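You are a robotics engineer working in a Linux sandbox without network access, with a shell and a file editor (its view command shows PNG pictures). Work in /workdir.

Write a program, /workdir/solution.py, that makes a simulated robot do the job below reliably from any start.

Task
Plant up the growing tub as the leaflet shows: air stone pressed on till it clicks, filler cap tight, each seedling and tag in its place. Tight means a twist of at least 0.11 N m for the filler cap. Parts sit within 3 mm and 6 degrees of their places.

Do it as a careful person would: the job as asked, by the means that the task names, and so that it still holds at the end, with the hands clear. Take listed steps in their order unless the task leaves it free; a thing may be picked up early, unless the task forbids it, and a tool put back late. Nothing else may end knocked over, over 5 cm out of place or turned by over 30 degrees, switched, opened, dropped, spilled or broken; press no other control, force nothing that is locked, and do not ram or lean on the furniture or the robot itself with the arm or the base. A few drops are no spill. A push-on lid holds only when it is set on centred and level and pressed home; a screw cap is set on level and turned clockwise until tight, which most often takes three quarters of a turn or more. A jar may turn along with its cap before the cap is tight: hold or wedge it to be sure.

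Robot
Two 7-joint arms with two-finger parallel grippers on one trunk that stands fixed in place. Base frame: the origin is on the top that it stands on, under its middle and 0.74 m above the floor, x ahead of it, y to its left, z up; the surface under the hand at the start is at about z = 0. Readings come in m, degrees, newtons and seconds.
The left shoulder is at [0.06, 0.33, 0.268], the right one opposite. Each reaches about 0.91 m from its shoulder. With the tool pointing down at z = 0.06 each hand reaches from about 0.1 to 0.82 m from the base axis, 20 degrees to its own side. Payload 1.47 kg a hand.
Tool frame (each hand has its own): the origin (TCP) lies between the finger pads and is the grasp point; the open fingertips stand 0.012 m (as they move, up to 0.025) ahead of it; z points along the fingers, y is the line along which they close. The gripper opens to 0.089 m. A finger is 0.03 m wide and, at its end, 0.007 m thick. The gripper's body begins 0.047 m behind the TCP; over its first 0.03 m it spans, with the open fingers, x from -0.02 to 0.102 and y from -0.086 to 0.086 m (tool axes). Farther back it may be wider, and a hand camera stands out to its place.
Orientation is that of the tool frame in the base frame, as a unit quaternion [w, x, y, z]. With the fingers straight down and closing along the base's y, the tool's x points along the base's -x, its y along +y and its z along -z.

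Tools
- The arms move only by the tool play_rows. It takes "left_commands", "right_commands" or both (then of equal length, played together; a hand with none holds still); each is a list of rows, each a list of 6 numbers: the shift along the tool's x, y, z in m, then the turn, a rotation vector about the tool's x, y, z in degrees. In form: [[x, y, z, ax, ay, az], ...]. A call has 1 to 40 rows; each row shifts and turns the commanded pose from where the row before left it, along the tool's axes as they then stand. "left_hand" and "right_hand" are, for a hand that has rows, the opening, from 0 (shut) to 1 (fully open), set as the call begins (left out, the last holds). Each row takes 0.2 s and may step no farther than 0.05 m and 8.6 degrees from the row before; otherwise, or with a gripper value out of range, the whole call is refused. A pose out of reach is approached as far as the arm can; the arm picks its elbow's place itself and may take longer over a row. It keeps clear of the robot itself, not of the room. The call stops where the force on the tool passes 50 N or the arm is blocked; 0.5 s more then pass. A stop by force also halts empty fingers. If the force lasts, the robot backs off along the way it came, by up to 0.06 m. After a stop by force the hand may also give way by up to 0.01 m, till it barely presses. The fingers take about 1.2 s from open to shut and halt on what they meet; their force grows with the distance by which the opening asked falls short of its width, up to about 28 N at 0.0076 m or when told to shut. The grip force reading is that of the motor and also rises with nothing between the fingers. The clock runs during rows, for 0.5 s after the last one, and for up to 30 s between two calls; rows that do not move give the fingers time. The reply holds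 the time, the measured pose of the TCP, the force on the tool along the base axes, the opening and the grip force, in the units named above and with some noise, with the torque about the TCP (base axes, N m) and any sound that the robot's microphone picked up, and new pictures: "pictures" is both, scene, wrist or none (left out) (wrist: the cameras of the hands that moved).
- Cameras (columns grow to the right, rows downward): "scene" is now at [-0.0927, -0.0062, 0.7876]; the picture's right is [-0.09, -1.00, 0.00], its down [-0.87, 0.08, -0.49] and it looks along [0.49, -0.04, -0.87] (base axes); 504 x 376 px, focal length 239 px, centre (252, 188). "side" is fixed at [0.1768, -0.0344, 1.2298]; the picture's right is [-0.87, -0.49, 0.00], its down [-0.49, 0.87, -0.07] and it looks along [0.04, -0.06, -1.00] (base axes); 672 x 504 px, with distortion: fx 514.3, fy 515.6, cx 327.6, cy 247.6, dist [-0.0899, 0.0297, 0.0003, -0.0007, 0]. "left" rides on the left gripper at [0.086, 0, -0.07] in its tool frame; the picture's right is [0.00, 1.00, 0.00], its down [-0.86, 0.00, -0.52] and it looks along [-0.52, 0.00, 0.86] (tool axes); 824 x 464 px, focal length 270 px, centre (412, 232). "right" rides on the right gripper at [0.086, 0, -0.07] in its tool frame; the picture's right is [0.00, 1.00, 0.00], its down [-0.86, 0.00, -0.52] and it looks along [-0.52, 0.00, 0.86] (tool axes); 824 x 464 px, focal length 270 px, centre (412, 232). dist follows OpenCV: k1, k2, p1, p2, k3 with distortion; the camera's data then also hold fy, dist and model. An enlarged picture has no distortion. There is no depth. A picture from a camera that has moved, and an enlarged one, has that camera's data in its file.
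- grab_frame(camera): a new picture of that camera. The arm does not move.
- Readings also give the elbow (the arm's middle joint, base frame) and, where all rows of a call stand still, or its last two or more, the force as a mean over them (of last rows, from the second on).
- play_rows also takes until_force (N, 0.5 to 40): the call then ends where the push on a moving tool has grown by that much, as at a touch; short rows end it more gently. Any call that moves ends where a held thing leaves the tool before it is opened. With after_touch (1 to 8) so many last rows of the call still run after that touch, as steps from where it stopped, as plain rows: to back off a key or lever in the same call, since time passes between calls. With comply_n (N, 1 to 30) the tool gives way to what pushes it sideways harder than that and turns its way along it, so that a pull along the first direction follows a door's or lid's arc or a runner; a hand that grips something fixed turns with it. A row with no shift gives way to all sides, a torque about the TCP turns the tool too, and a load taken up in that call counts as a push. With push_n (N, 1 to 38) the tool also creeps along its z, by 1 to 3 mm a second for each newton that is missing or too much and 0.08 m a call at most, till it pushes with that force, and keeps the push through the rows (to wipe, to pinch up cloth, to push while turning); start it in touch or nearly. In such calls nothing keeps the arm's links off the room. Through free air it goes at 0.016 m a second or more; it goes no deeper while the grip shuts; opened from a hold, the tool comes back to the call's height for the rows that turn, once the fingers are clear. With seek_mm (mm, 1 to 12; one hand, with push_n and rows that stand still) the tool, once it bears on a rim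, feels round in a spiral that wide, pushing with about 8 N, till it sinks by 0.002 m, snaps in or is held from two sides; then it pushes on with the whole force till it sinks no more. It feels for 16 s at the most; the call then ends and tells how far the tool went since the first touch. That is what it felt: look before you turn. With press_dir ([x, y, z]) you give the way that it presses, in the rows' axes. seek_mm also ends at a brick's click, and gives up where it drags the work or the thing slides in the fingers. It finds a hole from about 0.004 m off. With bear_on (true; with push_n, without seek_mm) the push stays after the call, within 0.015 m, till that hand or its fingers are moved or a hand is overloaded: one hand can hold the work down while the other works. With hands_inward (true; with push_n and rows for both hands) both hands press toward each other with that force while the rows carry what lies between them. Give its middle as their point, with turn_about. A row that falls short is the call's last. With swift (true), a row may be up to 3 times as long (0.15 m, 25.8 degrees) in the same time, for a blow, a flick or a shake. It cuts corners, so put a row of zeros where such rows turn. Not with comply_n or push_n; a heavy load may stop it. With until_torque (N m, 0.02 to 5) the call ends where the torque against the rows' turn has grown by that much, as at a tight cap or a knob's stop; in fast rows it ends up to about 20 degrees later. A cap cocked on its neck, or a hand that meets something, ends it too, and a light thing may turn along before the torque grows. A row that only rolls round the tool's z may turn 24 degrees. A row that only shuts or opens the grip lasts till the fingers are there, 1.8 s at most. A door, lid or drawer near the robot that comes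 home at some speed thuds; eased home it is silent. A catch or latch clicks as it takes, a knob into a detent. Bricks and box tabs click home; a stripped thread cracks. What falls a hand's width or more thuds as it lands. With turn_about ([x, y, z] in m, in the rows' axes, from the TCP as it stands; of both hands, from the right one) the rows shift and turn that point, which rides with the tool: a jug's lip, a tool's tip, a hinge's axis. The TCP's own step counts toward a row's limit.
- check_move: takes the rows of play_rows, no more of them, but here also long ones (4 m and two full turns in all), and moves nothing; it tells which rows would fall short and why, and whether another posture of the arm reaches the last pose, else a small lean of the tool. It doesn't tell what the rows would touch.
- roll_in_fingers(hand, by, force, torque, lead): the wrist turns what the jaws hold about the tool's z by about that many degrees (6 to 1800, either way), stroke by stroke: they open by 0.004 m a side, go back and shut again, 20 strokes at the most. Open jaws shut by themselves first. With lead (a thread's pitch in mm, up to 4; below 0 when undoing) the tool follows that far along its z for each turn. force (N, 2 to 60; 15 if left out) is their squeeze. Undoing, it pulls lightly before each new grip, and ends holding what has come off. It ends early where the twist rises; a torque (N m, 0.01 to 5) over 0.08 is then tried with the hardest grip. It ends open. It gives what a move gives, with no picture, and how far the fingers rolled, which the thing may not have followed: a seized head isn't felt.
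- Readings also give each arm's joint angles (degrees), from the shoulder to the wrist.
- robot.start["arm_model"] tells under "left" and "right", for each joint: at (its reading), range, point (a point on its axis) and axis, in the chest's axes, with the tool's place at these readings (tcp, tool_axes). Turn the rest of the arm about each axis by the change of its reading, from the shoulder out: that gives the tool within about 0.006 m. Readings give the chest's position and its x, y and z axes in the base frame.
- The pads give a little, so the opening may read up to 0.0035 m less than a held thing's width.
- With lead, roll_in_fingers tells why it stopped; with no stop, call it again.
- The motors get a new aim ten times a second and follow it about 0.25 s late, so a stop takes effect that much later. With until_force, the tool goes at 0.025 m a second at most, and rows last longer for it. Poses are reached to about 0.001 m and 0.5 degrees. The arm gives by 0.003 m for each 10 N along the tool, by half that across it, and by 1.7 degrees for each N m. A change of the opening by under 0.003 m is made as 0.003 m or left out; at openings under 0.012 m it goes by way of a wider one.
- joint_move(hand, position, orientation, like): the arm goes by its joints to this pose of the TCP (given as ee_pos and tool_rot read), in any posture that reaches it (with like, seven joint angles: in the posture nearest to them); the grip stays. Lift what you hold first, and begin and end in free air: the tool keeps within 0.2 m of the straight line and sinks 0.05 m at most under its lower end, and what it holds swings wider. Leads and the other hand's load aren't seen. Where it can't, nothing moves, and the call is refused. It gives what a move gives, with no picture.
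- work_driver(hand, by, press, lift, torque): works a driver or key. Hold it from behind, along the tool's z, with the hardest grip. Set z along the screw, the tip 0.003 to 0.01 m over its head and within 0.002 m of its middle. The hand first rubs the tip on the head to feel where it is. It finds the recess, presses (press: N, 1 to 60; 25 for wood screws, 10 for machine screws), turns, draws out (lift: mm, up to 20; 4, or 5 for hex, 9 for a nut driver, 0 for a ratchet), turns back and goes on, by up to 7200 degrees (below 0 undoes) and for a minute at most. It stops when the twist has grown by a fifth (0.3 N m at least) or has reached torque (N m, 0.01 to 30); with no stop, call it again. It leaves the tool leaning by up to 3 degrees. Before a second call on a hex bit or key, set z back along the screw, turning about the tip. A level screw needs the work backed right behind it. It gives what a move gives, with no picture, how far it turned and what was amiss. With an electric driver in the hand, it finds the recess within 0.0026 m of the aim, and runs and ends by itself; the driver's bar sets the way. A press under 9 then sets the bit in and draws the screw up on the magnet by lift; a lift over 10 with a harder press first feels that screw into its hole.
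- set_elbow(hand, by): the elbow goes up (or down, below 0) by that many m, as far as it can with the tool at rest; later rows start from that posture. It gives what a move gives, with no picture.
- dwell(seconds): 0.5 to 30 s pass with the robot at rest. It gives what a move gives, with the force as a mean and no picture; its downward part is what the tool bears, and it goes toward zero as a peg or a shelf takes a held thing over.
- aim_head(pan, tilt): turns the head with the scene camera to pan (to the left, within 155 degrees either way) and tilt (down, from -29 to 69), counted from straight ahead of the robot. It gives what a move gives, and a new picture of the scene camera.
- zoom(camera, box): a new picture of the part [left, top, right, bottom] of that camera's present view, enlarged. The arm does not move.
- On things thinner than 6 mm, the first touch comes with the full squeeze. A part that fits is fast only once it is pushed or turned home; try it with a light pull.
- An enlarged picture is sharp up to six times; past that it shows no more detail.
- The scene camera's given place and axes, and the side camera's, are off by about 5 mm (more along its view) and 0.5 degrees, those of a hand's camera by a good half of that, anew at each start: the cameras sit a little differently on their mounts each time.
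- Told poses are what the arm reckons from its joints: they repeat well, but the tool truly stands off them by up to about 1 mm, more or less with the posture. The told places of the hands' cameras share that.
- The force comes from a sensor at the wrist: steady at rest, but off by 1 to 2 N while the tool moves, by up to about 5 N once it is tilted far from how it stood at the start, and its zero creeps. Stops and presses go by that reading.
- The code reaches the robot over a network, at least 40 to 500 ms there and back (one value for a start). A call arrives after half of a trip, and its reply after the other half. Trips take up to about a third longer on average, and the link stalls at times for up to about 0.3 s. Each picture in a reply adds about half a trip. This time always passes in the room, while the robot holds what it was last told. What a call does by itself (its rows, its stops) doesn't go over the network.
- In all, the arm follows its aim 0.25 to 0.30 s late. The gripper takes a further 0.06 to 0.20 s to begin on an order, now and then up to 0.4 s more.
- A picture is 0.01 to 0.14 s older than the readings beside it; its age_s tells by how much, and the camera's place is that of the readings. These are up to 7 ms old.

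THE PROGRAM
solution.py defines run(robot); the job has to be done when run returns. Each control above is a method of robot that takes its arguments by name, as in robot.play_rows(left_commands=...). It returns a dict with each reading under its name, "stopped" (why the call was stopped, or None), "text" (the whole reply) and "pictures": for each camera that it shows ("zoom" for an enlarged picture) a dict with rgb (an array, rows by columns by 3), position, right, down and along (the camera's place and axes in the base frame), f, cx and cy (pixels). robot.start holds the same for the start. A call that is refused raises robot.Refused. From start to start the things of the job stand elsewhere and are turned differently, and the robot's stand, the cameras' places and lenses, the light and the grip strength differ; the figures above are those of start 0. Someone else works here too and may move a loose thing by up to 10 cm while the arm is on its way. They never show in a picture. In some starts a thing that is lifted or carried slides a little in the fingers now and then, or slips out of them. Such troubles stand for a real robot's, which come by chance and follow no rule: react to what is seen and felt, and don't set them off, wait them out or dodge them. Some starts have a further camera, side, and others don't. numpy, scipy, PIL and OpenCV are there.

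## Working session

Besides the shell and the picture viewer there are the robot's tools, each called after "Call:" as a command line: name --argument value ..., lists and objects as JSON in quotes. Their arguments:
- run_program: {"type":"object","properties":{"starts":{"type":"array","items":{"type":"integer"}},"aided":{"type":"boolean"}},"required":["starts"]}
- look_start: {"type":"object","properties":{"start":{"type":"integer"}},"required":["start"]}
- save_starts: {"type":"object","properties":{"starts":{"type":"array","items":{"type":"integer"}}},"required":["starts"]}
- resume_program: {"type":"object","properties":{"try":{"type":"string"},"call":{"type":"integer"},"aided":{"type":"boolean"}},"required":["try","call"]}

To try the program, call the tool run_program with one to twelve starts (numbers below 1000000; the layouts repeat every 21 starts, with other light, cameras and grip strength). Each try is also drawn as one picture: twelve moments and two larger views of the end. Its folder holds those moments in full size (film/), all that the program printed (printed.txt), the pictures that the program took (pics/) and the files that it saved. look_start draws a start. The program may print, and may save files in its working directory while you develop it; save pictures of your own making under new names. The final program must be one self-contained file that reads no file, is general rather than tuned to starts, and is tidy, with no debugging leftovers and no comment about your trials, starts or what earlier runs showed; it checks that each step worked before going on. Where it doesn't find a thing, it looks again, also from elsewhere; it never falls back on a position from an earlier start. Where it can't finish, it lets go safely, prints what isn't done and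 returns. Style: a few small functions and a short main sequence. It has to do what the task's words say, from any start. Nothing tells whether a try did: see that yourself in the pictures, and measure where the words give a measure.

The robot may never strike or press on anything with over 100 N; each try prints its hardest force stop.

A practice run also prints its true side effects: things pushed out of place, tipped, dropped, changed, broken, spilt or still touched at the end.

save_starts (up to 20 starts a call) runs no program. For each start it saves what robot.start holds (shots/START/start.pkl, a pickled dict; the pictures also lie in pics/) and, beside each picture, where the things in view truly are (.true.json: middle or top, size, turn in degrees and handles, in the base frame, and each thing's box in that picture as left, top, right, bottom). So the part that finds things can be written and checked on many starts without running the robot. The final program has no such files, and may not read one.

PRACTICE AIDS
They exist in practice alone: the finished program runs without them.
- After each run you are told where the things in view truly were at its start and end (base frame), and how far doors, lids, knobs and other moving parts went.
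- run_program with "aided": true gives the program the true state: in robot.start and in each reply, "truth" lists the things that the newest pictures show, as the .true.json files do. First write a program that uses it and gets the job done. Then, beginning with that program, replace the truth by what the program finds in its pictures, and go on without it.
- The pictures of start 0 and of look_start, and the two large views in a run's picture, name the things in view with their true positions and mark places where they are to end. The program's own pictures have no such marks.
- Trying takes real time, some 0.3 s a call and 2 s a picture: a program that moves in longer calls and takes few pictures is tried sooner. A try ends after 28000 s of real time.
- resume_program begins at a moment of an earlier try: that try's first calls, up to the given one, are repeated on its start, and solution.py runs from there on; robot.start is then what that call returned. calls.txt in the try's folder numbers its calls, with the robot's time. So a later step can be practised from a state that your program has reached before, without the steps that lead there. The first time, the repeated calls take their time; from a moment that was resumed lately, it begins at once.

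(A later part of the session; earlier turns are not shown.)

```bash
cd /workdir; wc -l src/*.py; cat src/a_head.py src/b_kinds.py src/c_arm.py
```

```text
  133 src/a_head.py
  126 src/b_kinds.py
  173 src/c_arm.py
  146 src/d_view.py
  135 src/e_room.py
  126 src/f_plan.py
  240 src/g_find.py
  211 src/h_steps.py
 1290 total
"""Plant up the growing tub: air stone, lid, filler cap, net pots, seedlings and tags.

Lengths are in metres, angles in degrees, and poses are 4 x 4 matrices in the base frame.
"""
import itertools
import warnings
from collections import Counter
from contextlib import suppress
from dataclasses import dataclass, replace

import cv2
import numpy as np
from numpy.linalg import inv, norm
from scipy.linalg import null_space
from scipy.optimize import least_squares
from scipy.spatial.transform import Rotation


class Setback(Exception):
    """A step did not work out as planned."""


class Refusal(Setback):
    """The robot would not make a move."""


# ---------------------------------------------------------------- geometry

def pose(x=0.0, y=0.0, z=0.0, yaw=0.0, pitch=0.0, roll=0.0):
    T = np.eye(4)
    T[:3, :3] = Rotation.from_euler("ZYX", [yaw, pitch, roll], degrees=True).as_matrix()
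    T[:3, 3] = x, y, z
    return T


def moved(T, points):
    return points @ np.swapaxes(T[..., :3, :3], -1, -2) + T[..., None, :3, 3]


def at_height(T, z):
    T = T.copy()
    T[..., 2, 3] = z
    return T


def unit(vectors):
    return vectors / norm(vectors, axis=-1, keepdims=True).clip(1e-12)


def heading(vector):
    return np.degrees(np.arctan2(vector[..., 1], vector[..., 0]))


def wrapped(angle, period=360):
    return (angle + period / 2) % period - period / 2


def apart(A, B):
    """Distance between two poses, seen from above."""
    return norm(A[:2, 3] - B[:2, 3])


def tilt(T):
    return np.degrees(np.arccos(np.clip(T[2, 2], -1, 1)))


def ring(radius, z, x=0.0, y=0.0, count=40):
    a = np.linspace(0, 2 * np.pi, count, endpoint=False)
    return np.c_[x + radius * np.cos(a), y + radius * np.sin(a), np.full(count, z)]


def slab(half_x, half_y, *heights, x=0.0, y=0.0):
    corners = itertools.product((x - half_x, x + half_x), (y - half_y, y + half_y), heights)
    return np.array(list(corners))


def block(T, half_x, half_y, top, radius=0.0, x=0.0, y=0.0):
    """An upright obstacle: a rectangle in the frame T, grown by a radius."""
    centre = (T @ pose(x, y))[:3, 3]
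    return [centre[0], centre[1], np.radians(heading(T[:3, 0])), half_x, half_y, radius, centre[2] + top]


def clearance(centres, radii, blocks):
    """Least distance from each set of spheres to the blocks."""
    x, y, turn, half_x, half_y, radius, top = np.array(blocks, np.float32).T
    c = centres.astype(np.float32)[..., None]
    dx, dy = c[..., 0, :] - x, c[..., 1, :] - y
    u = np.abs(dx * np.cos(turn) + dy * np.sin(turn)) - half_x
    v = np.abs(dy * np.cos(turn) - dx * np.sin(turn)) - half_y
    side = np.hypot(u.clip(0), v.clip(0)) + np.maximum(u, v).clip(None, 0) - radius
    above = c[..., 2, :] - top
    distance = np.hypot(side.clip(0), above.clip(0)) + np.maximum(side, above).clip(None, 0)
    return (distance.min(-1) - radii).min(-1)


def spacing(centres, radii, other_centres, other_radii):
    """Least distance between two sets of spheres, for each posture."""
    return (norm(centres[:, :, None] - other_centres[:, None], axis=-1) - other_radii - radii[:, None]).min((1, 2))


def ground_gap(places, blocks):
    """How far each place is from the nearest block, seen from above."""
    return clearance(places[:, None] * [1, 1, 0] - [0, 0, 1], 0, blocks)


def silhouette(body, eye, count):
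    """Points spread along the outline that an eye sees of a body of convex pieces, and their tangents."""
    pieces = body.reshape(-1, *body.shape[-2:])
    back = unit(unit(eye - pieces).mean((0, 1)))
    across = null_space([back])[:, 0]

    def flat(points):
        return (points - eye) @ np.c_[across, np.cross(back, across)] / ((eye - points) @ back)[:, None]

    hulls = [piece[cv2.convexHull(np.float32(flat(piece)), returnPoints=False)[:, 0]] for piece in pieces]
    corners, sides = np.vstack(hulls), np.vstack([np.roll(hull, -1, 0) - hull for hull in hulls])
    ends = np.cumsum(norm(sides, axis=1))
    way = (np.arange(count) + 0.5) / count * ends[-1]
    side = np.searchsorted(ends, way)
    tangents = unit(sides[side])
    points = corners[side] + sides[side] - tangents * (ends[side] - way)[:, None]
    bare = np.ones(count, bool)
    for hull in hulls:
        inward = unit(np.cross(hull - eye, hull - np.roll(hull, -1, 0)))
        bare &= ((points - eye) @ inward.T).min(1) < 1e-4
    return points[bare], tangents[bare]


def rim(shape, width, count=24):
    """Pairs of points just inside and just outside a shape's outline."""
    places, tangents = silhouette(shape, np.array([0, 0, 99]), count)
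    outward = width * np.cross(tangents, [0, 0, 1])
    return np.stack([places - outward, places + outward], 1)


# ---------------------------------------------------------------- the parts

@dataclass(eq=False)
class Kind:
    """What is known of a part, in its own frame (origin under its middle).

    mark: how to spot it from above: hue, height, contrast and the point pairs that show it.
    outlines: convex bodies, each with the hue in which it stands out.
    solids: the arguments of block() that cover it.
    yaws: the turns in which it looks different.
    width, grip_height: where the fingertips take it.
    rests: the tilts at which it can come to rest.
    sign: what tells its ends apart: a hue, points that show it and points that don't.
    """
    name: str
    mark: tuple
    outlines: list
    solids: list
    yaws: tuple = (0,)
    width: float = 0.0
    grip_height: float = 0.0
    rests: tuple = (0,)
    sign: tuple = None

    @property
    def round(self):
        return len(self.yaws) == 1

    @property
    def height(self):
        return max(solid[2] for solid in self.solids)

    @property
    def radius(self):
        return norm(self.outlines[0][0][..., :2], axis=-1).max()


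def turned(*profile):
    return np.vstack([ring(radius, z) for radius, z in profile])


CORNERS = list(itertools.product((1, -1), (1, -1)))
HOLES = [(0.066 * i, 0.043 * j) for i, j in CORNERS]
SLOTS = [(0.122 * i, 0.043 * j) for i, j in CORNERS]
HALF_TURN = tuple(range(0, 180, 4))
FRONT = rim(slab(0.21, 0.025, 0, y=0.017), 0.009, 48)
PLUG = [(turned((0.0145, 0.0043), (0.0172, 0.0442)), "dark")]
BLADE = [(np.array([slab(0.007, 0.0011, 0, 0.038), slab(0.015, 0.0011, 0.038, 0.068)]), None)]

TUB = Kind("tub", ("blue", 0.07, 0.25, rim(slab(0.147, 0.092, 0), 0.015, 36)),
           [(slab(0.145, 0.09, 0, 0.084), "blue"), (turned((0.0112, 0.006), (0.0112, 0.018)), "pale")],
           [(0.145, 0.09, 0.003)] + [(0.145, 0.003, 0.085, 0, 0, y) for y in (-0.087, 0.087)]
           + [(0.003, 0.09, 0.085, 0, x, 0) for x in (-0.142, 0.142)], HALF_TURN)
LID = Kind("lid", ("bright", 0.015, 0.3, np.vstack([rim(slab(0.145, 0.09, 0), 0.007, 28)]
                                                   + [rim(ring(0.0223, 0, *hole), -0.007, 4) for hole in HOLES])),
           [(slab(0.145, 0.09, 0.014), "bright")] + [(ring(0.0223, 0.014, *hole), "dark") for hole in HOLES]
           + [(slab(0.0075, 0.0016, 0.029, x=x, y=y), "dark") for x, y in SLOTS],
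           [(0.145, 0.09, 0), (0, 0, 0.04, 0.016)], HALF_TURN, 0.032, 0.02)
LEAFLET = Kind("leaflet", ("pale", 0.015, 0.2, FRONT[FRONT[:, 1, 1] < 0.04]),
               [(np.vstack([slab(0.21, 0, 0.004), slab(0.21, 0, 0.264, y=0.15)]), None)],
               [(0.212, 0.095 - y / 2, 1.73 * y + 0.035, 0, 0, 0.095 + y / 2) for y in np.arange(0, 0.15, 0.017)],
               tuple(range(-110, -69, 2)))
HOLDER = Kind("tag holder", ("bright", 0.015, 0.2, rim(slab(0.094, 0.0215, 0), 0.006, 32)),
              [(slab(0.094, 0.0215, 0.012), "bright")], [(0.094, 0.0215, 0.028)], HALF_TURN)
STONE = Kind("air stone", ("blue", 0.015, 0.5, rim(ring(0.0155, 0), 0.007)),
             [(turned((0.0144, 0), (0.0144, 0.028), (0.009, 0.031)), "blue")], [(0, 0, 0.03, 0.015)],
             (0,), 0.0285, 0.012, (0, 90, 180), ("dark", ring(0.002, 0), ring(0.009, 0)))
CAP = Kind("filler cap", ("red", 0.015, 0.6, rim(ring(0.02, 0), 0.006)),
           [(turned((0.0197, 0.001), (0.0197, 0.0185)), "red")], [(0, 0, 0.018, 0.02)],
           (0,), 0.0396, 0.005, (0, 90, 180), ("dark", ring(0.014, 0), ring(0.018, 0)))
POT = Kind("net pot", ("dark", 0.03, 0.6, rim(ring(0.027, 0), 0.007)),
           [(np.array([turned((0.0165, 0), (0.022, 0.027)), turned((0.0256, 0.027), (0.0256, 0.0368))]), "dark")],
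           [(0, 0, 0.036, 0.026)], (0,), 0.049, 0.027, (0, 74, 180))
GREEN, PURPLE = (Kind(f"{colour} seedling", (colour, 0.07, 0.17, rim(ring(0.018, 0), 0.011)), PLUG,
                      [(0, 0, 0.078, 0.019)], (0,), 0.0336, 0.032, (0, 86),
                      (colour, turned((0.009, 0.066), (0.009, 0.074)), ring(0.005, 0.02)))
                 for colour in ("green", "purple"))
ORANGE, WHITE = TAGS = [Kind(f"{colour} tag", (name,), BLADE, [(0.015, 0.002, 0.068)], HALF_TURN, 0.0023, 0.048, (90,))
                        for colour, name in (("orange", "red"), ("white", "bright"))]


def resting(kind):
    """For each way in which a part can rest: the kind with the mark that it then has, and its pose over the ground."""
    for angle in kind.rests:
        tipped = pose(pitch=angle) @ pose(yaw=90 * (kind in TAGS))
        points = moved(tipped, kind.outlines[0][0]).reshape(-1, 3)
        frame = pose(*-points.mean(0)[:2], -points[:, 2].min()) @ tipped
        body, name = moved(frame, kind.outlines[0][0]), kind.outlines[0][1] or kind.mark[0]
        fallen = replace(kind, mark=(name, body[..., 2].mean(), 0.45, rim(body, 0.005)),
                         yaws=range(0, 360, 15) if angle < 180 else (0,))
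        yield (fallen, frame) if angle else (kind, pose())


@dataclass(eq=False)
class Thing:
    """A part in the room, or a seat for one, placed relative to the thing that carries it."""
    kind: Kind
    offset: np.ndarray
    base: "Thing" = None
    away: bool = False

    @property
    def pose(self):
        return self.base.pose @ self.offset if self.base else self.offset

    @property
    def middle(self):
        return (self.pose @ pose(z=self.kind.height / 2))[:3, 3]

    @property
    def upright(self):
        return tilt(self.pose) < 1

    def spun(self, turn):
        """The same, turned about the vertical through its middle; for what nothing carries."""
        return replace(self, offset=pose(*self.middle, turn) @ pose(*-self.middle) @ self.offset)

    def fills(self, seat):
        off = self.middle - seat.middle
        return self.kind is seat.kind and not self.away and tilt(self.pose) < 6 and norm(off) < 0.004 and off[2] < 0.0015

    def blocks(self):
        sunk = self.kind is POT and self.base
        return [] if self.away or sunk else [block(self.pose, *solid) for solid in self.kind.solids]


# ---------------------------------------------------------------- arms

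FULL_GAP = 0.089
HOVER = 0.25
TUCKED = ([-35, 0, 125, 0, 90], [-10, 0, 95, 0, 95])
EASY_RANGE = np.array([[-170, -110, -170, 15, -170, -90, -160], [170, 110, 170, 184, 170, 170, 160]])
STILL = [0.0] * 6
HAND_BODY = [(0.045, 0, -0.04, 0.016), (0.086, 0, -0.07, 0.027), (0.068, 0, -0.105, 0.03), (0.04, 0, -0.14, 0.035),
             (0, 0, -0.14, 0.05)]


def tip_length(gap):
    """How far the fingertips stand ahead of the grasp point."""
    return np.sqrt(0.055 ** 2 - (gap / 2 - 0.01) ** 2) - 0.03


def finger_spheres(gap):
    """Rows of x, y, z and radius that cover the fingers, in the tool frame."""
    tip, half = tip_length(gap), gap / 2
    finger = [(x, half + 0.004, tip - 0.004, 0.005) for x in (-0.011, 0, 0.011)]
    finger += [(x, half + 0.007, tip - back, 0.009) for x in (-0.008, 0.008) for back in (0.017, 0.031)]
    finger += [(0, half + 0.008, tip - 0.05, 0.019), (0, half + 0.028, tip - 0.077, 0.026), (0, 0.035, -0.1, 0.042)]
    return np.array(finger + [(x, -y, z, r) for x, y, z, r in finger])


class Arm:
    """One arm: its kinematics, its latest readings and its basic moves."""

    def __init__(self, robot, side, readings):
        self.robot, self.side, self.readings = robot, side, readings
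        model, chest = robot.start["arm_model"][side], np.array(robot.start["chest position"])
        self.zero, self.limits = np.array(model["at"]), np.array(model["range"])
        self.points = np.array(model["point"]) + chest
        self.axes = np.array(model["axis"]) / norm(model["axis"], axis=1)[:, None]
        self.home = pose(*(model["tcp"] + chest))
        self.home[:3, :3] = Rotation.from_matrix(np.array(model["tool_axes"]).T).as_matrix()
        self.foot = pose(*self.points[0, :2])
        self.inward = -np.sign(self.foot[1, 3])
        self.rest = self.read("joint angles")
        self.links = self.cover_links()
        self.mount, self.grey, self.load, self.snags, self.clicked = np.zeros(6), np.zeros(3), [], [], False

    def cover_links(self):
        """For each link up to the wrist, rows of x, y, z and radius at the model's posture."""
        _, shoulder, top, elbow, _, wrist, flange = self.points
        up, out, bend = top - shoulder, -self.inward * self.axes, self.home[:3, 2]
        back = self.axes[4] * (self.axes[4] @ (elbow - wrist))
        links = [[(shoulder, 0.06)],
                 [(shoulder + share * up - 0.07 * out[1], 0.056) for share in (0, 0.17, 0.34)]
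                 + [(shoulder + share * up, 0.056) for share in (0.45, 0.62, 0.8)],
                 [(elbow, 0.058), (shoulder + 0.92 * up, 0.056)],
                 [(elbow + 0.068 * out[3], 0.067), ((elbow + wrist + 0.8 * back) / 2 + 0.068 * out[3], 0.06)]
                 + [(wrist + 0.8 * back + 0.05 * out[3], 0.054)] + [(wrist + share * back, 0.052) for share in (0.75, 0.6, 0.45)],
                 [(wrist + share * back + side * out[5], 0.044) for share, side in ((0.35, 0.045), (0.18, 0.07), (0, 0.068))],
                 [(wrist, 0.056), (flange - 0.125 * bend, 0.052), (flange - 0.07 * bend, 0.052), (flange - 0.02 * bend, 0.052)]]
        return [np.array([[*centre, radius] for centre, radius in link]) for link in links]

    def read(self, name):
        return np.array(self.readings[f"{self.side}_{name}"], float)

    @property
    def tool(self):
        T = pose(*self.read("ee_pos"))
        T[:3, :3] = Rotation.from_quat(np.roll(self.read("tool_rot"), -1)).as_matrix()
        return T

    def frames(self, Q):
        """How each link has moved from the model's posture, for rows of joint angles."""
        turns = np.tile(np.eye(4), (7, len(Q), 1, 1))
        for turn, point, axis, angle in zip(turns, self.points, self.axes, (Q - self.zero).T):
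            turn[:, :3, :3] = Rotation.from_rotvec(angle[:, None] * axis, degrees=True).as_matrix()
            turn[:, :3, 3] = point - turn[:, :3, :3] @ point
        return np.array(list(itertools.accumulate(turns, np.matmul)))

    def forward(self, q):
        return self.frames(q[None])[6, 0] @ self.home

    def inverse(self, goals, Q):
        """Joint angles near Q for the goal poses, and whether each is reached."""
        for _ in range(25):
            frames = self.frames(Q).swapaxes(0, 1)
            T, axes = frames[:, 6] @ self.home, (frames[..., :3, :3] @ self.axes[..., None])[..., 0]
            places = moved(frames, self.points[:, None])[:, :, 0]
            turn = Rotation.from_matrix(goals[:, :3, :3] @ T[:, :3, :3].transpose(0, 2, 1)).as_rotvec()
            error = np.hstack([goals[:, :3, 3] - T[:, :3, 3], 0.3 * turn])
            J = np.concatenate([np.cross(axes, T[:, None, :3, 3] - places), 0.3 * axes], 2)
            damped = J.transpose(0, 2, 1) @ J + 1e-4 * np.eye(6)
            step = np.degrees(J @ np.linalg.solve(damped, error[..., None]))[..., 0]
            step /= np.maximum(1, np.abs(step).max(1) / 20)[:, None]
            Q = np.clip(Q + step, self.limits[:, 0] + 3, self.limits[:, 1] - 3)
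        return Q, norm(error, axis=1) < 0.001

    def guess(self, goals, swing):
        """Elbow-up joint angles to start a search from, with the elbow swung aside."""
        bearing = heading(goals[:, :3, 3] - self.foot[:3, 3])
        Q = np.tile([0.0, -30, 0, 140, 0, 70, 0], (len(goals), 1))
        Q[:, 0] = self.axes[0, 2] * bearing + swing
        Q[:, 2] -= swing
        Q[:, 6] = self.axes[0, 2] * wrapped(bearing - 90 - heading(goals[:, :3, 1]))
        return Q

    def spheres(self, Q, gap, load=()):
        """Spheres that cover the links, then the hand and a load: centres, radii, count of links."""
        frames, hand = self.frames(Q), np.vstack([finger_spheres(gap), HAND_BODY, *load])
        frames[6] = frames[6] @ self.home
        centres = [moved(frame, rows[:, :3]) for frame, rows in zip(frames, self.links + [hand])]
        radii = np.vstack(self.links + [hand])[:, 3]
        return np.concatenate(centres, 1), radii, len(radii) - len(hand)

    def call(self, control, **arguments):
        try:
            reply = getattr(self.robot, control)(**arguments)
        except self.robot.Refused as refusal:
            raise Refusal(f"the {self.side} arm refused a move: {refusal}") from refusal
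        self.readings.update(reply)
        self.clicked |= "heard: snap" in reply["text"]
        if "left the tool" in str(reply.get("stopped")):
            raise Setback(f"something slipped out of the {self.side} hand")
        return reply

    def play(self, rows, gap=None, **options):
        if gap is not None:
            options[f"{self.side}_hand"] = float(np.clip(gap / FULL_GAP, 0, 1))
        return self.call("play_rows", **{f"{self.side}_commands": rows}, **options)

    def slide(self, goal, step=0.04, **options):
        """Move the tool on a straight line."""
        start = self.tool
        shift = goal[:3, 3] - start[:3, 3]
        turn = Rotation.from_matrix(start[:3, :3].T @ goal[:3, :3]).as_rotvec(degrees=True)
        count = int(np.clip(np.ceil(max(norm(shift) / step, norm(turn) / 8)), 1, 39))
        frames = start[:3, :3] @ Rotation.from_rotvec(np.outer(np.arange(count), turn / count), True).as_matrix()
        rows = [[*map(float, R.T @ shift / count), *map(float, turn / count)] for R in frames]
        return self.play(rows + [STILL], **options)

    def lower(self, goal, gap=None, force=4):
        """Line up over a goal, then sink till it is reached or touched. Returns the height left."""
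        self.slide(at_height(goal, self.tool[2, 3]), gap=gap)
        self.slide(goal, 0.01, until_force=force)
        return self.tool[2, 3] - goal[2, 3]

    def reach(self, goal, gap=None):
        """Sink to a goal in free air. A place where that fails is shunned from then on."""
        if self.lower(goal, gap) > 0.003:
            self.snags.append(goal)
            raise Setback(f"something is in the way of the {self.side} hand")

    def rise(self):
        """Go straight up to the height for travelling, gently at first."""
        for height, step in ((min(HOVER, self.tool[2, 3] + 0.03), 0.006), (HOVER, 0.025)):
            if height > self.tool[2, 3] + 0.002:
                self.slide(at_height(self.tool, height), step)

    def press(self, force, rows, **options):
        """Push straight down for the time of so many rows."""
        self.play([STILL] * rows, push_n=force, press_dir=(-self.tool[2, :3]).tolist(), **options)

    def let_go(self, gap):
        self.load = []
        if self.read("finger_gap") < gap:
            self.play([STILL] * 2, gap=gap)
        self.rise()

    def swing(self, q):
        """Move by the joints to a posture."""
        T = self.forward(q)
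        quaternion = np.roll(Rotation.from_matrix(T[:3, :3]).as_quat(), 1)
        reply = self.call("joint_move", hand=self.side, position=T[:3, 3].tolist(),
                          orientation=quaternion.tolist(), like=q.tolist())
        if reply["stopped"]:
            raise Setback(f"the {self.side} arm was stopped on its way")
```

```bash
cd /workdir; cat src/d_view.py src/e_room.py
```

```text
# ---------------------------------------------------------------- pictures

class View:
    """One picture of a hand camera, and how far away the robot itself blocks each pixel."""

    def __init__(self, arm, picture, spheres):
        self.arm, self.tool = arm, arm.tool
        self.told = pose(*picture["position"])
        self.told[:3, :3] = np.array([picture["right"], picture["down"], picture["along"]]).T
        self.focal, self.centre = picture["f"], np.array([picture["cx"], picture["cy"]]) - 0.5
        height, width = picture["rgb"].shape[:2]
        pixels = np.stack(np.meshgrid(np.arange(1.5, width, 4), np.arange(1.5, height, 4)), -1)
        rays = np.dstack([(pixels - self.centre) / self.focal, np.ones(pixels.shape[:2])])
        centres = moved(inv(self.camera()), spheres[:, :3])
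        along = unit(rays) @ centres.T
        pierced = ((centres ** 2).sum(1) - along ** 2 < (spheres[:, 3] + 0.002) ** 2) & (along > 0)
        cover = cv2.resize(np.where(pierced, along, 9).min(2), (width, height), interpolation=cv2.INTER_NEAREST)
        rgb = cv2.GaussianBlur(picture["rgb"].astype(np.float32), (0, 0), 0.8)
        self.layers = np.dstack([np.log(rgb + 8), cover]).astype(np.float32)

    def camera(self, mount=None):
        return self.told @ pose(*(self.arm.mount if mount is None else mount))

    def project(self, points, mount=None):
        camera = self.camera(mount)
        local = (points - camera[:3, 3]) @ camera[:3, :3]
        return local[..., :2] / local[..., 2:].clip(1e-3) * self.focal + self.centre

    def colours(self, points, nudge=0.0):
        """Log colours, relative to the bench's grey, for a 2-D array of points; NaN where unseen."""
        u, v = np.moveaxis(self.project(points) + nudge, -1, 0).astype(np.float32)
        seen = cv2.remap(self.layers, u, v, cv2.INTER_LINEAR, borderValue=(np.nan,) * 4)
        open_view = seen[..., 3] > norm(points - self.told[:3, 3], axis=-1) - 0.04
        return np.where(open_view[..., None], seen[..., :3] - self.arm.grey, np.nan)


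HUES = {
    "bright": lambda r, g, b: (r + g + b) / 3,
    "dark": lambda r, g, b: -(r + g + b) / 3,
    "blue": lambda r, g, b: b - r,
    "pale": lambda r, g, b: r + g - b,
    "red": lambda r, g, b: r - np.maximum(g, b),
    "green": lambda r, g, b: g - np.maximum(r, b),
    "purple": lambda r, g, b: np.minimum(r, b) - g,
}


def hue(name, colours):
    return HUES[name](*np.moveaxis(colours, -1, 0))


def grid(centre, half_x, half_y, z, step=0.003):
    xs, ys = (c + np.arange(-half, half + step / 2, step) for c, half in zip(centre, (half_x, half_y)))
    return np.stack(np.meshgrid(xs, ys, [z], indexing="ij"), -1)[:, :, 0]


def mosaic(views, points):
    """The colours that the steeper views agree on."""
    layers = []
    for view in views:
        ray = points - view.told[:3, 3]
        steep = np.hypot(ray[..., 0], ray[..., 1]) < -1.2 * ray[..., 2]
        layers.append(np.where(steep[..., None], view.colours(points), np.nan))
    layers = np.sort(layers, axis=0)
    count = np.isfinite(layers).sum(0, keepdims=True)
    return sum(np.take_along_axis(layers, i.clip(0), 0)[0] for i in ((count - 1) // 2, count // 2)) / 2


def candidates(kind, views, centre, half_x, half_y, z, step=0.003):
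    """Poses at which the kind's mark shows in an area, best first, with their scores."""
    name, level, contrast, pairs = kind.mark
    points = grid(centre, half_x, half_y, z + level, step)
    image = np.pad(hue(name, mosaic(views, points)).astype(np.float32) / contrast, 90, constant_values=np.nan)
    rows, columns = points.shape[:2]
    best, best_yaw = np.full((rows, columns), -1.0), np.zeros((rows, columns))
    for yaw in kind.yaws:
        total, seen = np.zeros((2, rows, columns), np.float32)
        for pair in np.rint(moved(pose(yaw=yaw), pairs) / step).astype(int) + 90:
            inner, outer = (image[i:i + rows, j:j + columns] for i, j, _ in pair)
            rise = np.clip(inner - outer, -1, 1)
            total += np.where(np.isfinite(rise), rise, 0)
            seen += np.isfinite(rise)
        score = total / np.maximum(seen, 0.7 * len(pairs))
        best_yaw[score > best] = yaw
        best = np.maximum(best, score)
    best = cv2.GaussianBlur(best, (0, 0), 0.7)
    peaks = np.argwhere((best >= cv2.dilate(best, np.ones((11, 11)))) & (best > 0.25))
    found = [(best[i, j], pose(*points[i, j, :2], z, best_yaw[i, j])) for i, j in peaks]
    return sorted(found, key=lambda entry: -entry[0])


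def edges(view, body, name, reach):
    """Find the edges near a body's outline: outline points, pixels found, normals, pixel size."""
    count = int(np.clip(norm(np.ptp(body.reshape(-1, 3), axis=0)) / 0.0007, 24, 120))
    points, tangents = silhouette(body, view.camera()[:3, 3], count)
    pixel = norm(points - view.told[:3, 3], axis=1).min() / view.focal
    pixels = view.project(points)
    normals = unit(view.project(points + 1e-4 * tangents) - pixels)[:, ::-1] * [-1, 1]
    span = np.clip(np.ceil(reach / pixel), 2, 60)
    offsets = np.arange(-span - 2, span + 2.1, 0.5)
    colours = view.colours(points[:, None], offsets[:, None] * normals[:, None])
    seen = np.isfinite(colours).all((1, 2))
    steps = colours[seen, 1:-7] - colours[seen, 7:-1]
    slope = hue(name, steps) if name else norm(steps, axis=2)
    peak = (slope * (1 - 0.3 * (offsets[4:-4] / span) ** 2)).argmax(1)
    light = np.exp(2 * np.take_along_axis(colours[seen], (peak[:, None] + np.arange(9))[..., None], 1))
    gains = (np.diff(light, axis=1) * (light[:, -1:] - light[:, :1])).sum(2).clip(1e-12)
    shift = offsets[peak] + gains @ np.arange(0.25, 4, 0.5) / gains.sum(1)
    shift[slope.max(1) < 0.1] = 99
    return points[seen], pixels[seen] + shift[:, None] * normals[seen], normals[seen], pixel


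def fit(views, outlines, T, spread, reach=0.008, axes=None, calibrate=None):
    """Adjust a pose, within its spread along some axes, until the outlines lie on the pictures' edges.

    Returns the pose and, for each view, the share of the outlines that was found.
    With calibrate, the mount of that arm's camera is adjusted as well.
    """
    if axes is None:
        axes = pose(*moved(T, outlines[0][0]).reshape(-1, 3).mean(0))
    scale = np.r_[spread, [0.003] * 3 + [0.4] * 3 if calibrate else [0] * 6]
    free, first, x = scale > 0, inv(axes) @ T, np.zeros(12)
    for reach in reach * np.array([1, 0.6, 0.3, 0.15, 0.1]):
        found = [(view, *edges(view, moved(T, body), name, reach)) for view in views for body, name in outlines]
        found = [(view, moved(inv(T), points), pixels, normals, max(1, 0.0003 / pixel, reach / pixel / 4))
                 for view, points, pixels, normals, pixel in found]

        def misfit(values):
            x[free] = values * scale[free]
            T = axes @ pose(*x[:6]) @ first
            return np.concatenate([((view.project(moved(T, points), x[6:] if calibrate else None) - pixels) * normals).sum(1) / noise
                                   for view, points, pixels, normals, noise in found])

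        def cost(values):
            error = misfit(values)
            return np.r_[np.sign(error) * np.sqrt(np.log1p(error ** 2)), values]

        error = misfit(least_squares(cost, x[free] / scale[free], max_nfev=12).x)
        T = axes @ pose(*x[:6]) @ first
        if calibrate:
            calibrate.mount = x[6:].copy()
    hits = np.split(np.abs(error) < 1.5, np.cumsum([len(entry[1]) for entry in found])[:-1])
    shares = np.reshape([hit.mean() if len(hit) > 10 else np.nan for hit in hits], (len(views), -1))
    return T, np.nan_to_num(np.nanmean(shares, 1))


# ---------------------------------------------------------------- the room

def bench_end(view):
    """Where the grey bench gives way to the warm floor, on the robot's right."""
    points = grid((0.5, -0.675), 0.2, 0.325, 0, 0.004)
    colours = view.colours(points)
    warmth = np.where(colours.max(2) > np.log(33), -hue("blue", colours), np.nan)
    fall = np.nan_to_num(np.clip(warmth[:, :-4] - warmth[:, 4:], -0.25, 0.25)).mean(0)
    return points[0, fall.argmax() + 2, 1]


class Room:
    """The arms, the things and the free space between them. One arm works while the other rests."""

    def __init__(self, robot):
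        readings = dict(robot.start)
        self.arms = [Arm(robot, side, readings) for side in ("left", "right")]
        self.end = bench_end(self.view(self.arms[1], robot.start["pictures"]["right"]))
        self.fixtures = [block(pose(0, self.end - 0.565), 2, 0.5, 2), block(pose(0.2, self.end - 0.135), 0.07, 0.1, 2),
                         block(pose(-0.08), 0.03, 0, 1, 0.05), block(pose(-0.02), 0.06, 0, 0.08, 0.045),
                         block(pose(0.36, self.end + 1.62), 0.12, 0.5, 0.11),
                         block(pose(0.62, self.end + 1.8), 0.12, 0.5, 0.27)]
        self.fixtures += [block(arm.foot, 0, 0, 0.015, 0.066) for arm in self.arms]
        self.bench = (0.32, self.end + 0.56), 0.39, 0.58
        self.things, self.job, self.stands = [], [], []
        self.explored, self.rounds = False, itertools.count()

    def other(self, arm):
        return self.arms[arm is self.arms[0]]

    def all(self, *kinds):
        return [thing for thing in self.things if thing.kind in kinds]

    def blocks(self, without=None):
        if not self.explored:
            return self.fixtures + [block(pose(0.6), 0.1, 1, 0.27), block(pose(), 2, 2, 0.15)]
        return self.fixtures + [solid for thing in self.things if thing is not without for solid in thing.blocks()]

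    def ground(self, kind, place):
        """The height at which a part comes to rest at a place: on the bench, the tub or the lid."""
        tops = {TUB: 0.084} if kind is LID else {TUB: 0.006, LID: 0.014}
        return max([0] + [thing.pose[2, 3] + tops[thing.kind] for thing in self.all(*tops)
                          if (np.abs(moved(inv(thing.pose), place[None])[0, :2]) < (0.145, 0.09)).all()])

    def vacant(self, thing):
        """The seats and stands that a thing fits into and that no other thing takes."""
        others = [other for other in self.things if other.kind.outlines is thing.kind.outlines and other is not thing]
        return [replace(seat, kind=thing.kind) for seat in self.job + self.stands
                if seat.kind.outlines is thing.kind.outlines and all(apart(seat.pose, o.pose) > 0.015 for o in others)]

    def view(self, arm, picture):
        other = self.other(arm)
        centres, radii, _ = other.spheres(other.read("joint angles")[None], other.read("finger_gap"))
        fingers = finger_spheres(arm.read("finger_gap"))
        columns = [(*a.foot[:2, 3], z, 0.05) for a in self.arms for z in np.arange(0.03, 0.25, 0.05)]
        return View(arm, picture, np.vstack([np.c_[centres[0], radii], columns,
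                                             np.c_[moved(arm.tool, fingers[:, :3]), fingers[:, 3]]]))

    def look(self, arm):
        return self.view(arm, arm.call("grab_frame", camera=arm.side)["pictures"][arm.side])

    def margin(self, arm, Q, gap, without=None, load=()):
        """The free space around the arm in each posture: to the room, the other arm, itself and the bench."""
        centres, radii, links = arm.spheres(Q, gap, load)
        other = self.other(arm)
        theirs, their_radii, _ = other.spheres(other.rest[None], FULL_GAP)
        columns = [block(arm.foot, 0, 0, 0.34, 0.06), block(other.foot, 0, 0, 0.25, 0.052)]
        upper, wrist, lowest = slice(7), slice(links - 4, None), centres[..., 2] - radii
        margins = [clearance(centres, radii, self.blocks(without)),
                   spacing(centres, radii, theirs, their_radii) - 0.06,
                   spacing(centres[:, wrist], radii[wrist], centres[:, upper], radii[upper]),
                   clearance(centres[:, links:], radii[links:].clip(0.025), columns),
                   lowest[:, radii > 0.02].min(1) - 0.004]
        return np.where(lowest.min(1) > -0.002, np.min(margins, 0), -1)

    def route(self, arm, goal, refused):
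        """The postures on a free way to a goal, drawing the hand in between if need be."""
        start, gap = arm.read("joint angles"), arm.read("finger_gap")
        vias = [np.r_[turn, tuck, roll] for tuck in (*TUCKED, start[1:6], goal[1:6])
                for turn in (start[0], goal[0], 25) for roll in (start[6], goal[6])]
        needed = min(self.margin(arm, np.array([start, goal]), gap, load=arm.load).min(), 0.015) - 0.004
        best, best_route = -1, None
        for route in ([*stops, goal] for count in range(3) for stops in itertools.permutations(vias, count)):
            legs = np.stack([[start] + route[:-1], route], 1)
            moves = np.ptp(legs, axis=1).max(1) > 2
            if not refused or all(moves) and all(np.abs(legs - leg).max((1, 2)).min() > 5 for leg in refused):
                margin = self.margin(arm, np.vstack([np.linspace(*leg, 24) for leg in legs]), gap, load=arm.load).min()
                if margin > best + 0.001:
                    best, best_route = margin, route
                if best > needed:
                    break
        if best < min(needed, -0.004):
            raise Setback(f"there is no free way for the {arm.side} arm")
        return best_route

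    def travel(self, arm, goal):
        """Go to a posture, by another way if the robot refuses one. A goal that fails is shunned from then on."""
        self.rest(self.other(arm))
        refused = []
        arm.snags.append(arm.forward(goal))
        for _ in range(4):
            try:
                for posture in self.route(arm, goal, refused):
                    arm.swing(posture)
                return arm.snags.pop()
            except Refusal:
                refused.append(np.array([arm.read("joint angles"), posture]))
        raise Setback(f"the {arm.side} arm finds no way there")

    def rest(self, arm):
        if np.abs(arm.read("joint angles") - arm.rest).max() > 5:
            self.travel(arm, arm.rest)

    def lookouts(self, arm, bearings):
        """High postures that look down on the bench at these bearings, counted inward."""
        postures = []
        for bearing in bearings:
            goals = np.array([arm.foot @ pose(yaw=bearing * arm.inward) @ pose(reach, 0, 0.43, 0, -lean, 180)
                              for reach, lean in ((0.38, 20), (0.42, 10), (0.46, 0))])
            Q, reached = arm.inverse(goals, arm.guess(goals, 0))
            postures += list(Q[reached & (self.margin(arm, Q, FULL_GAP) > 0.01)][:1])
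        return postures

    def make_way(self):
        """Raise both hands and give each arm a resting place at its own side."""
        for arm in self.arms:
            raised = arm.tool
            raised[1:3, 3] = np.maximum(raised[1:3, 3], [self.end + 0.1, 0.38])
            arm.slide(raised)
            arm.rest = arm.read("joint angles")
        for arm in self.arms:
            arm.rest = self.lookouts(arm, range(-50, 30, 10))[0]
            self.rest(arm)
```

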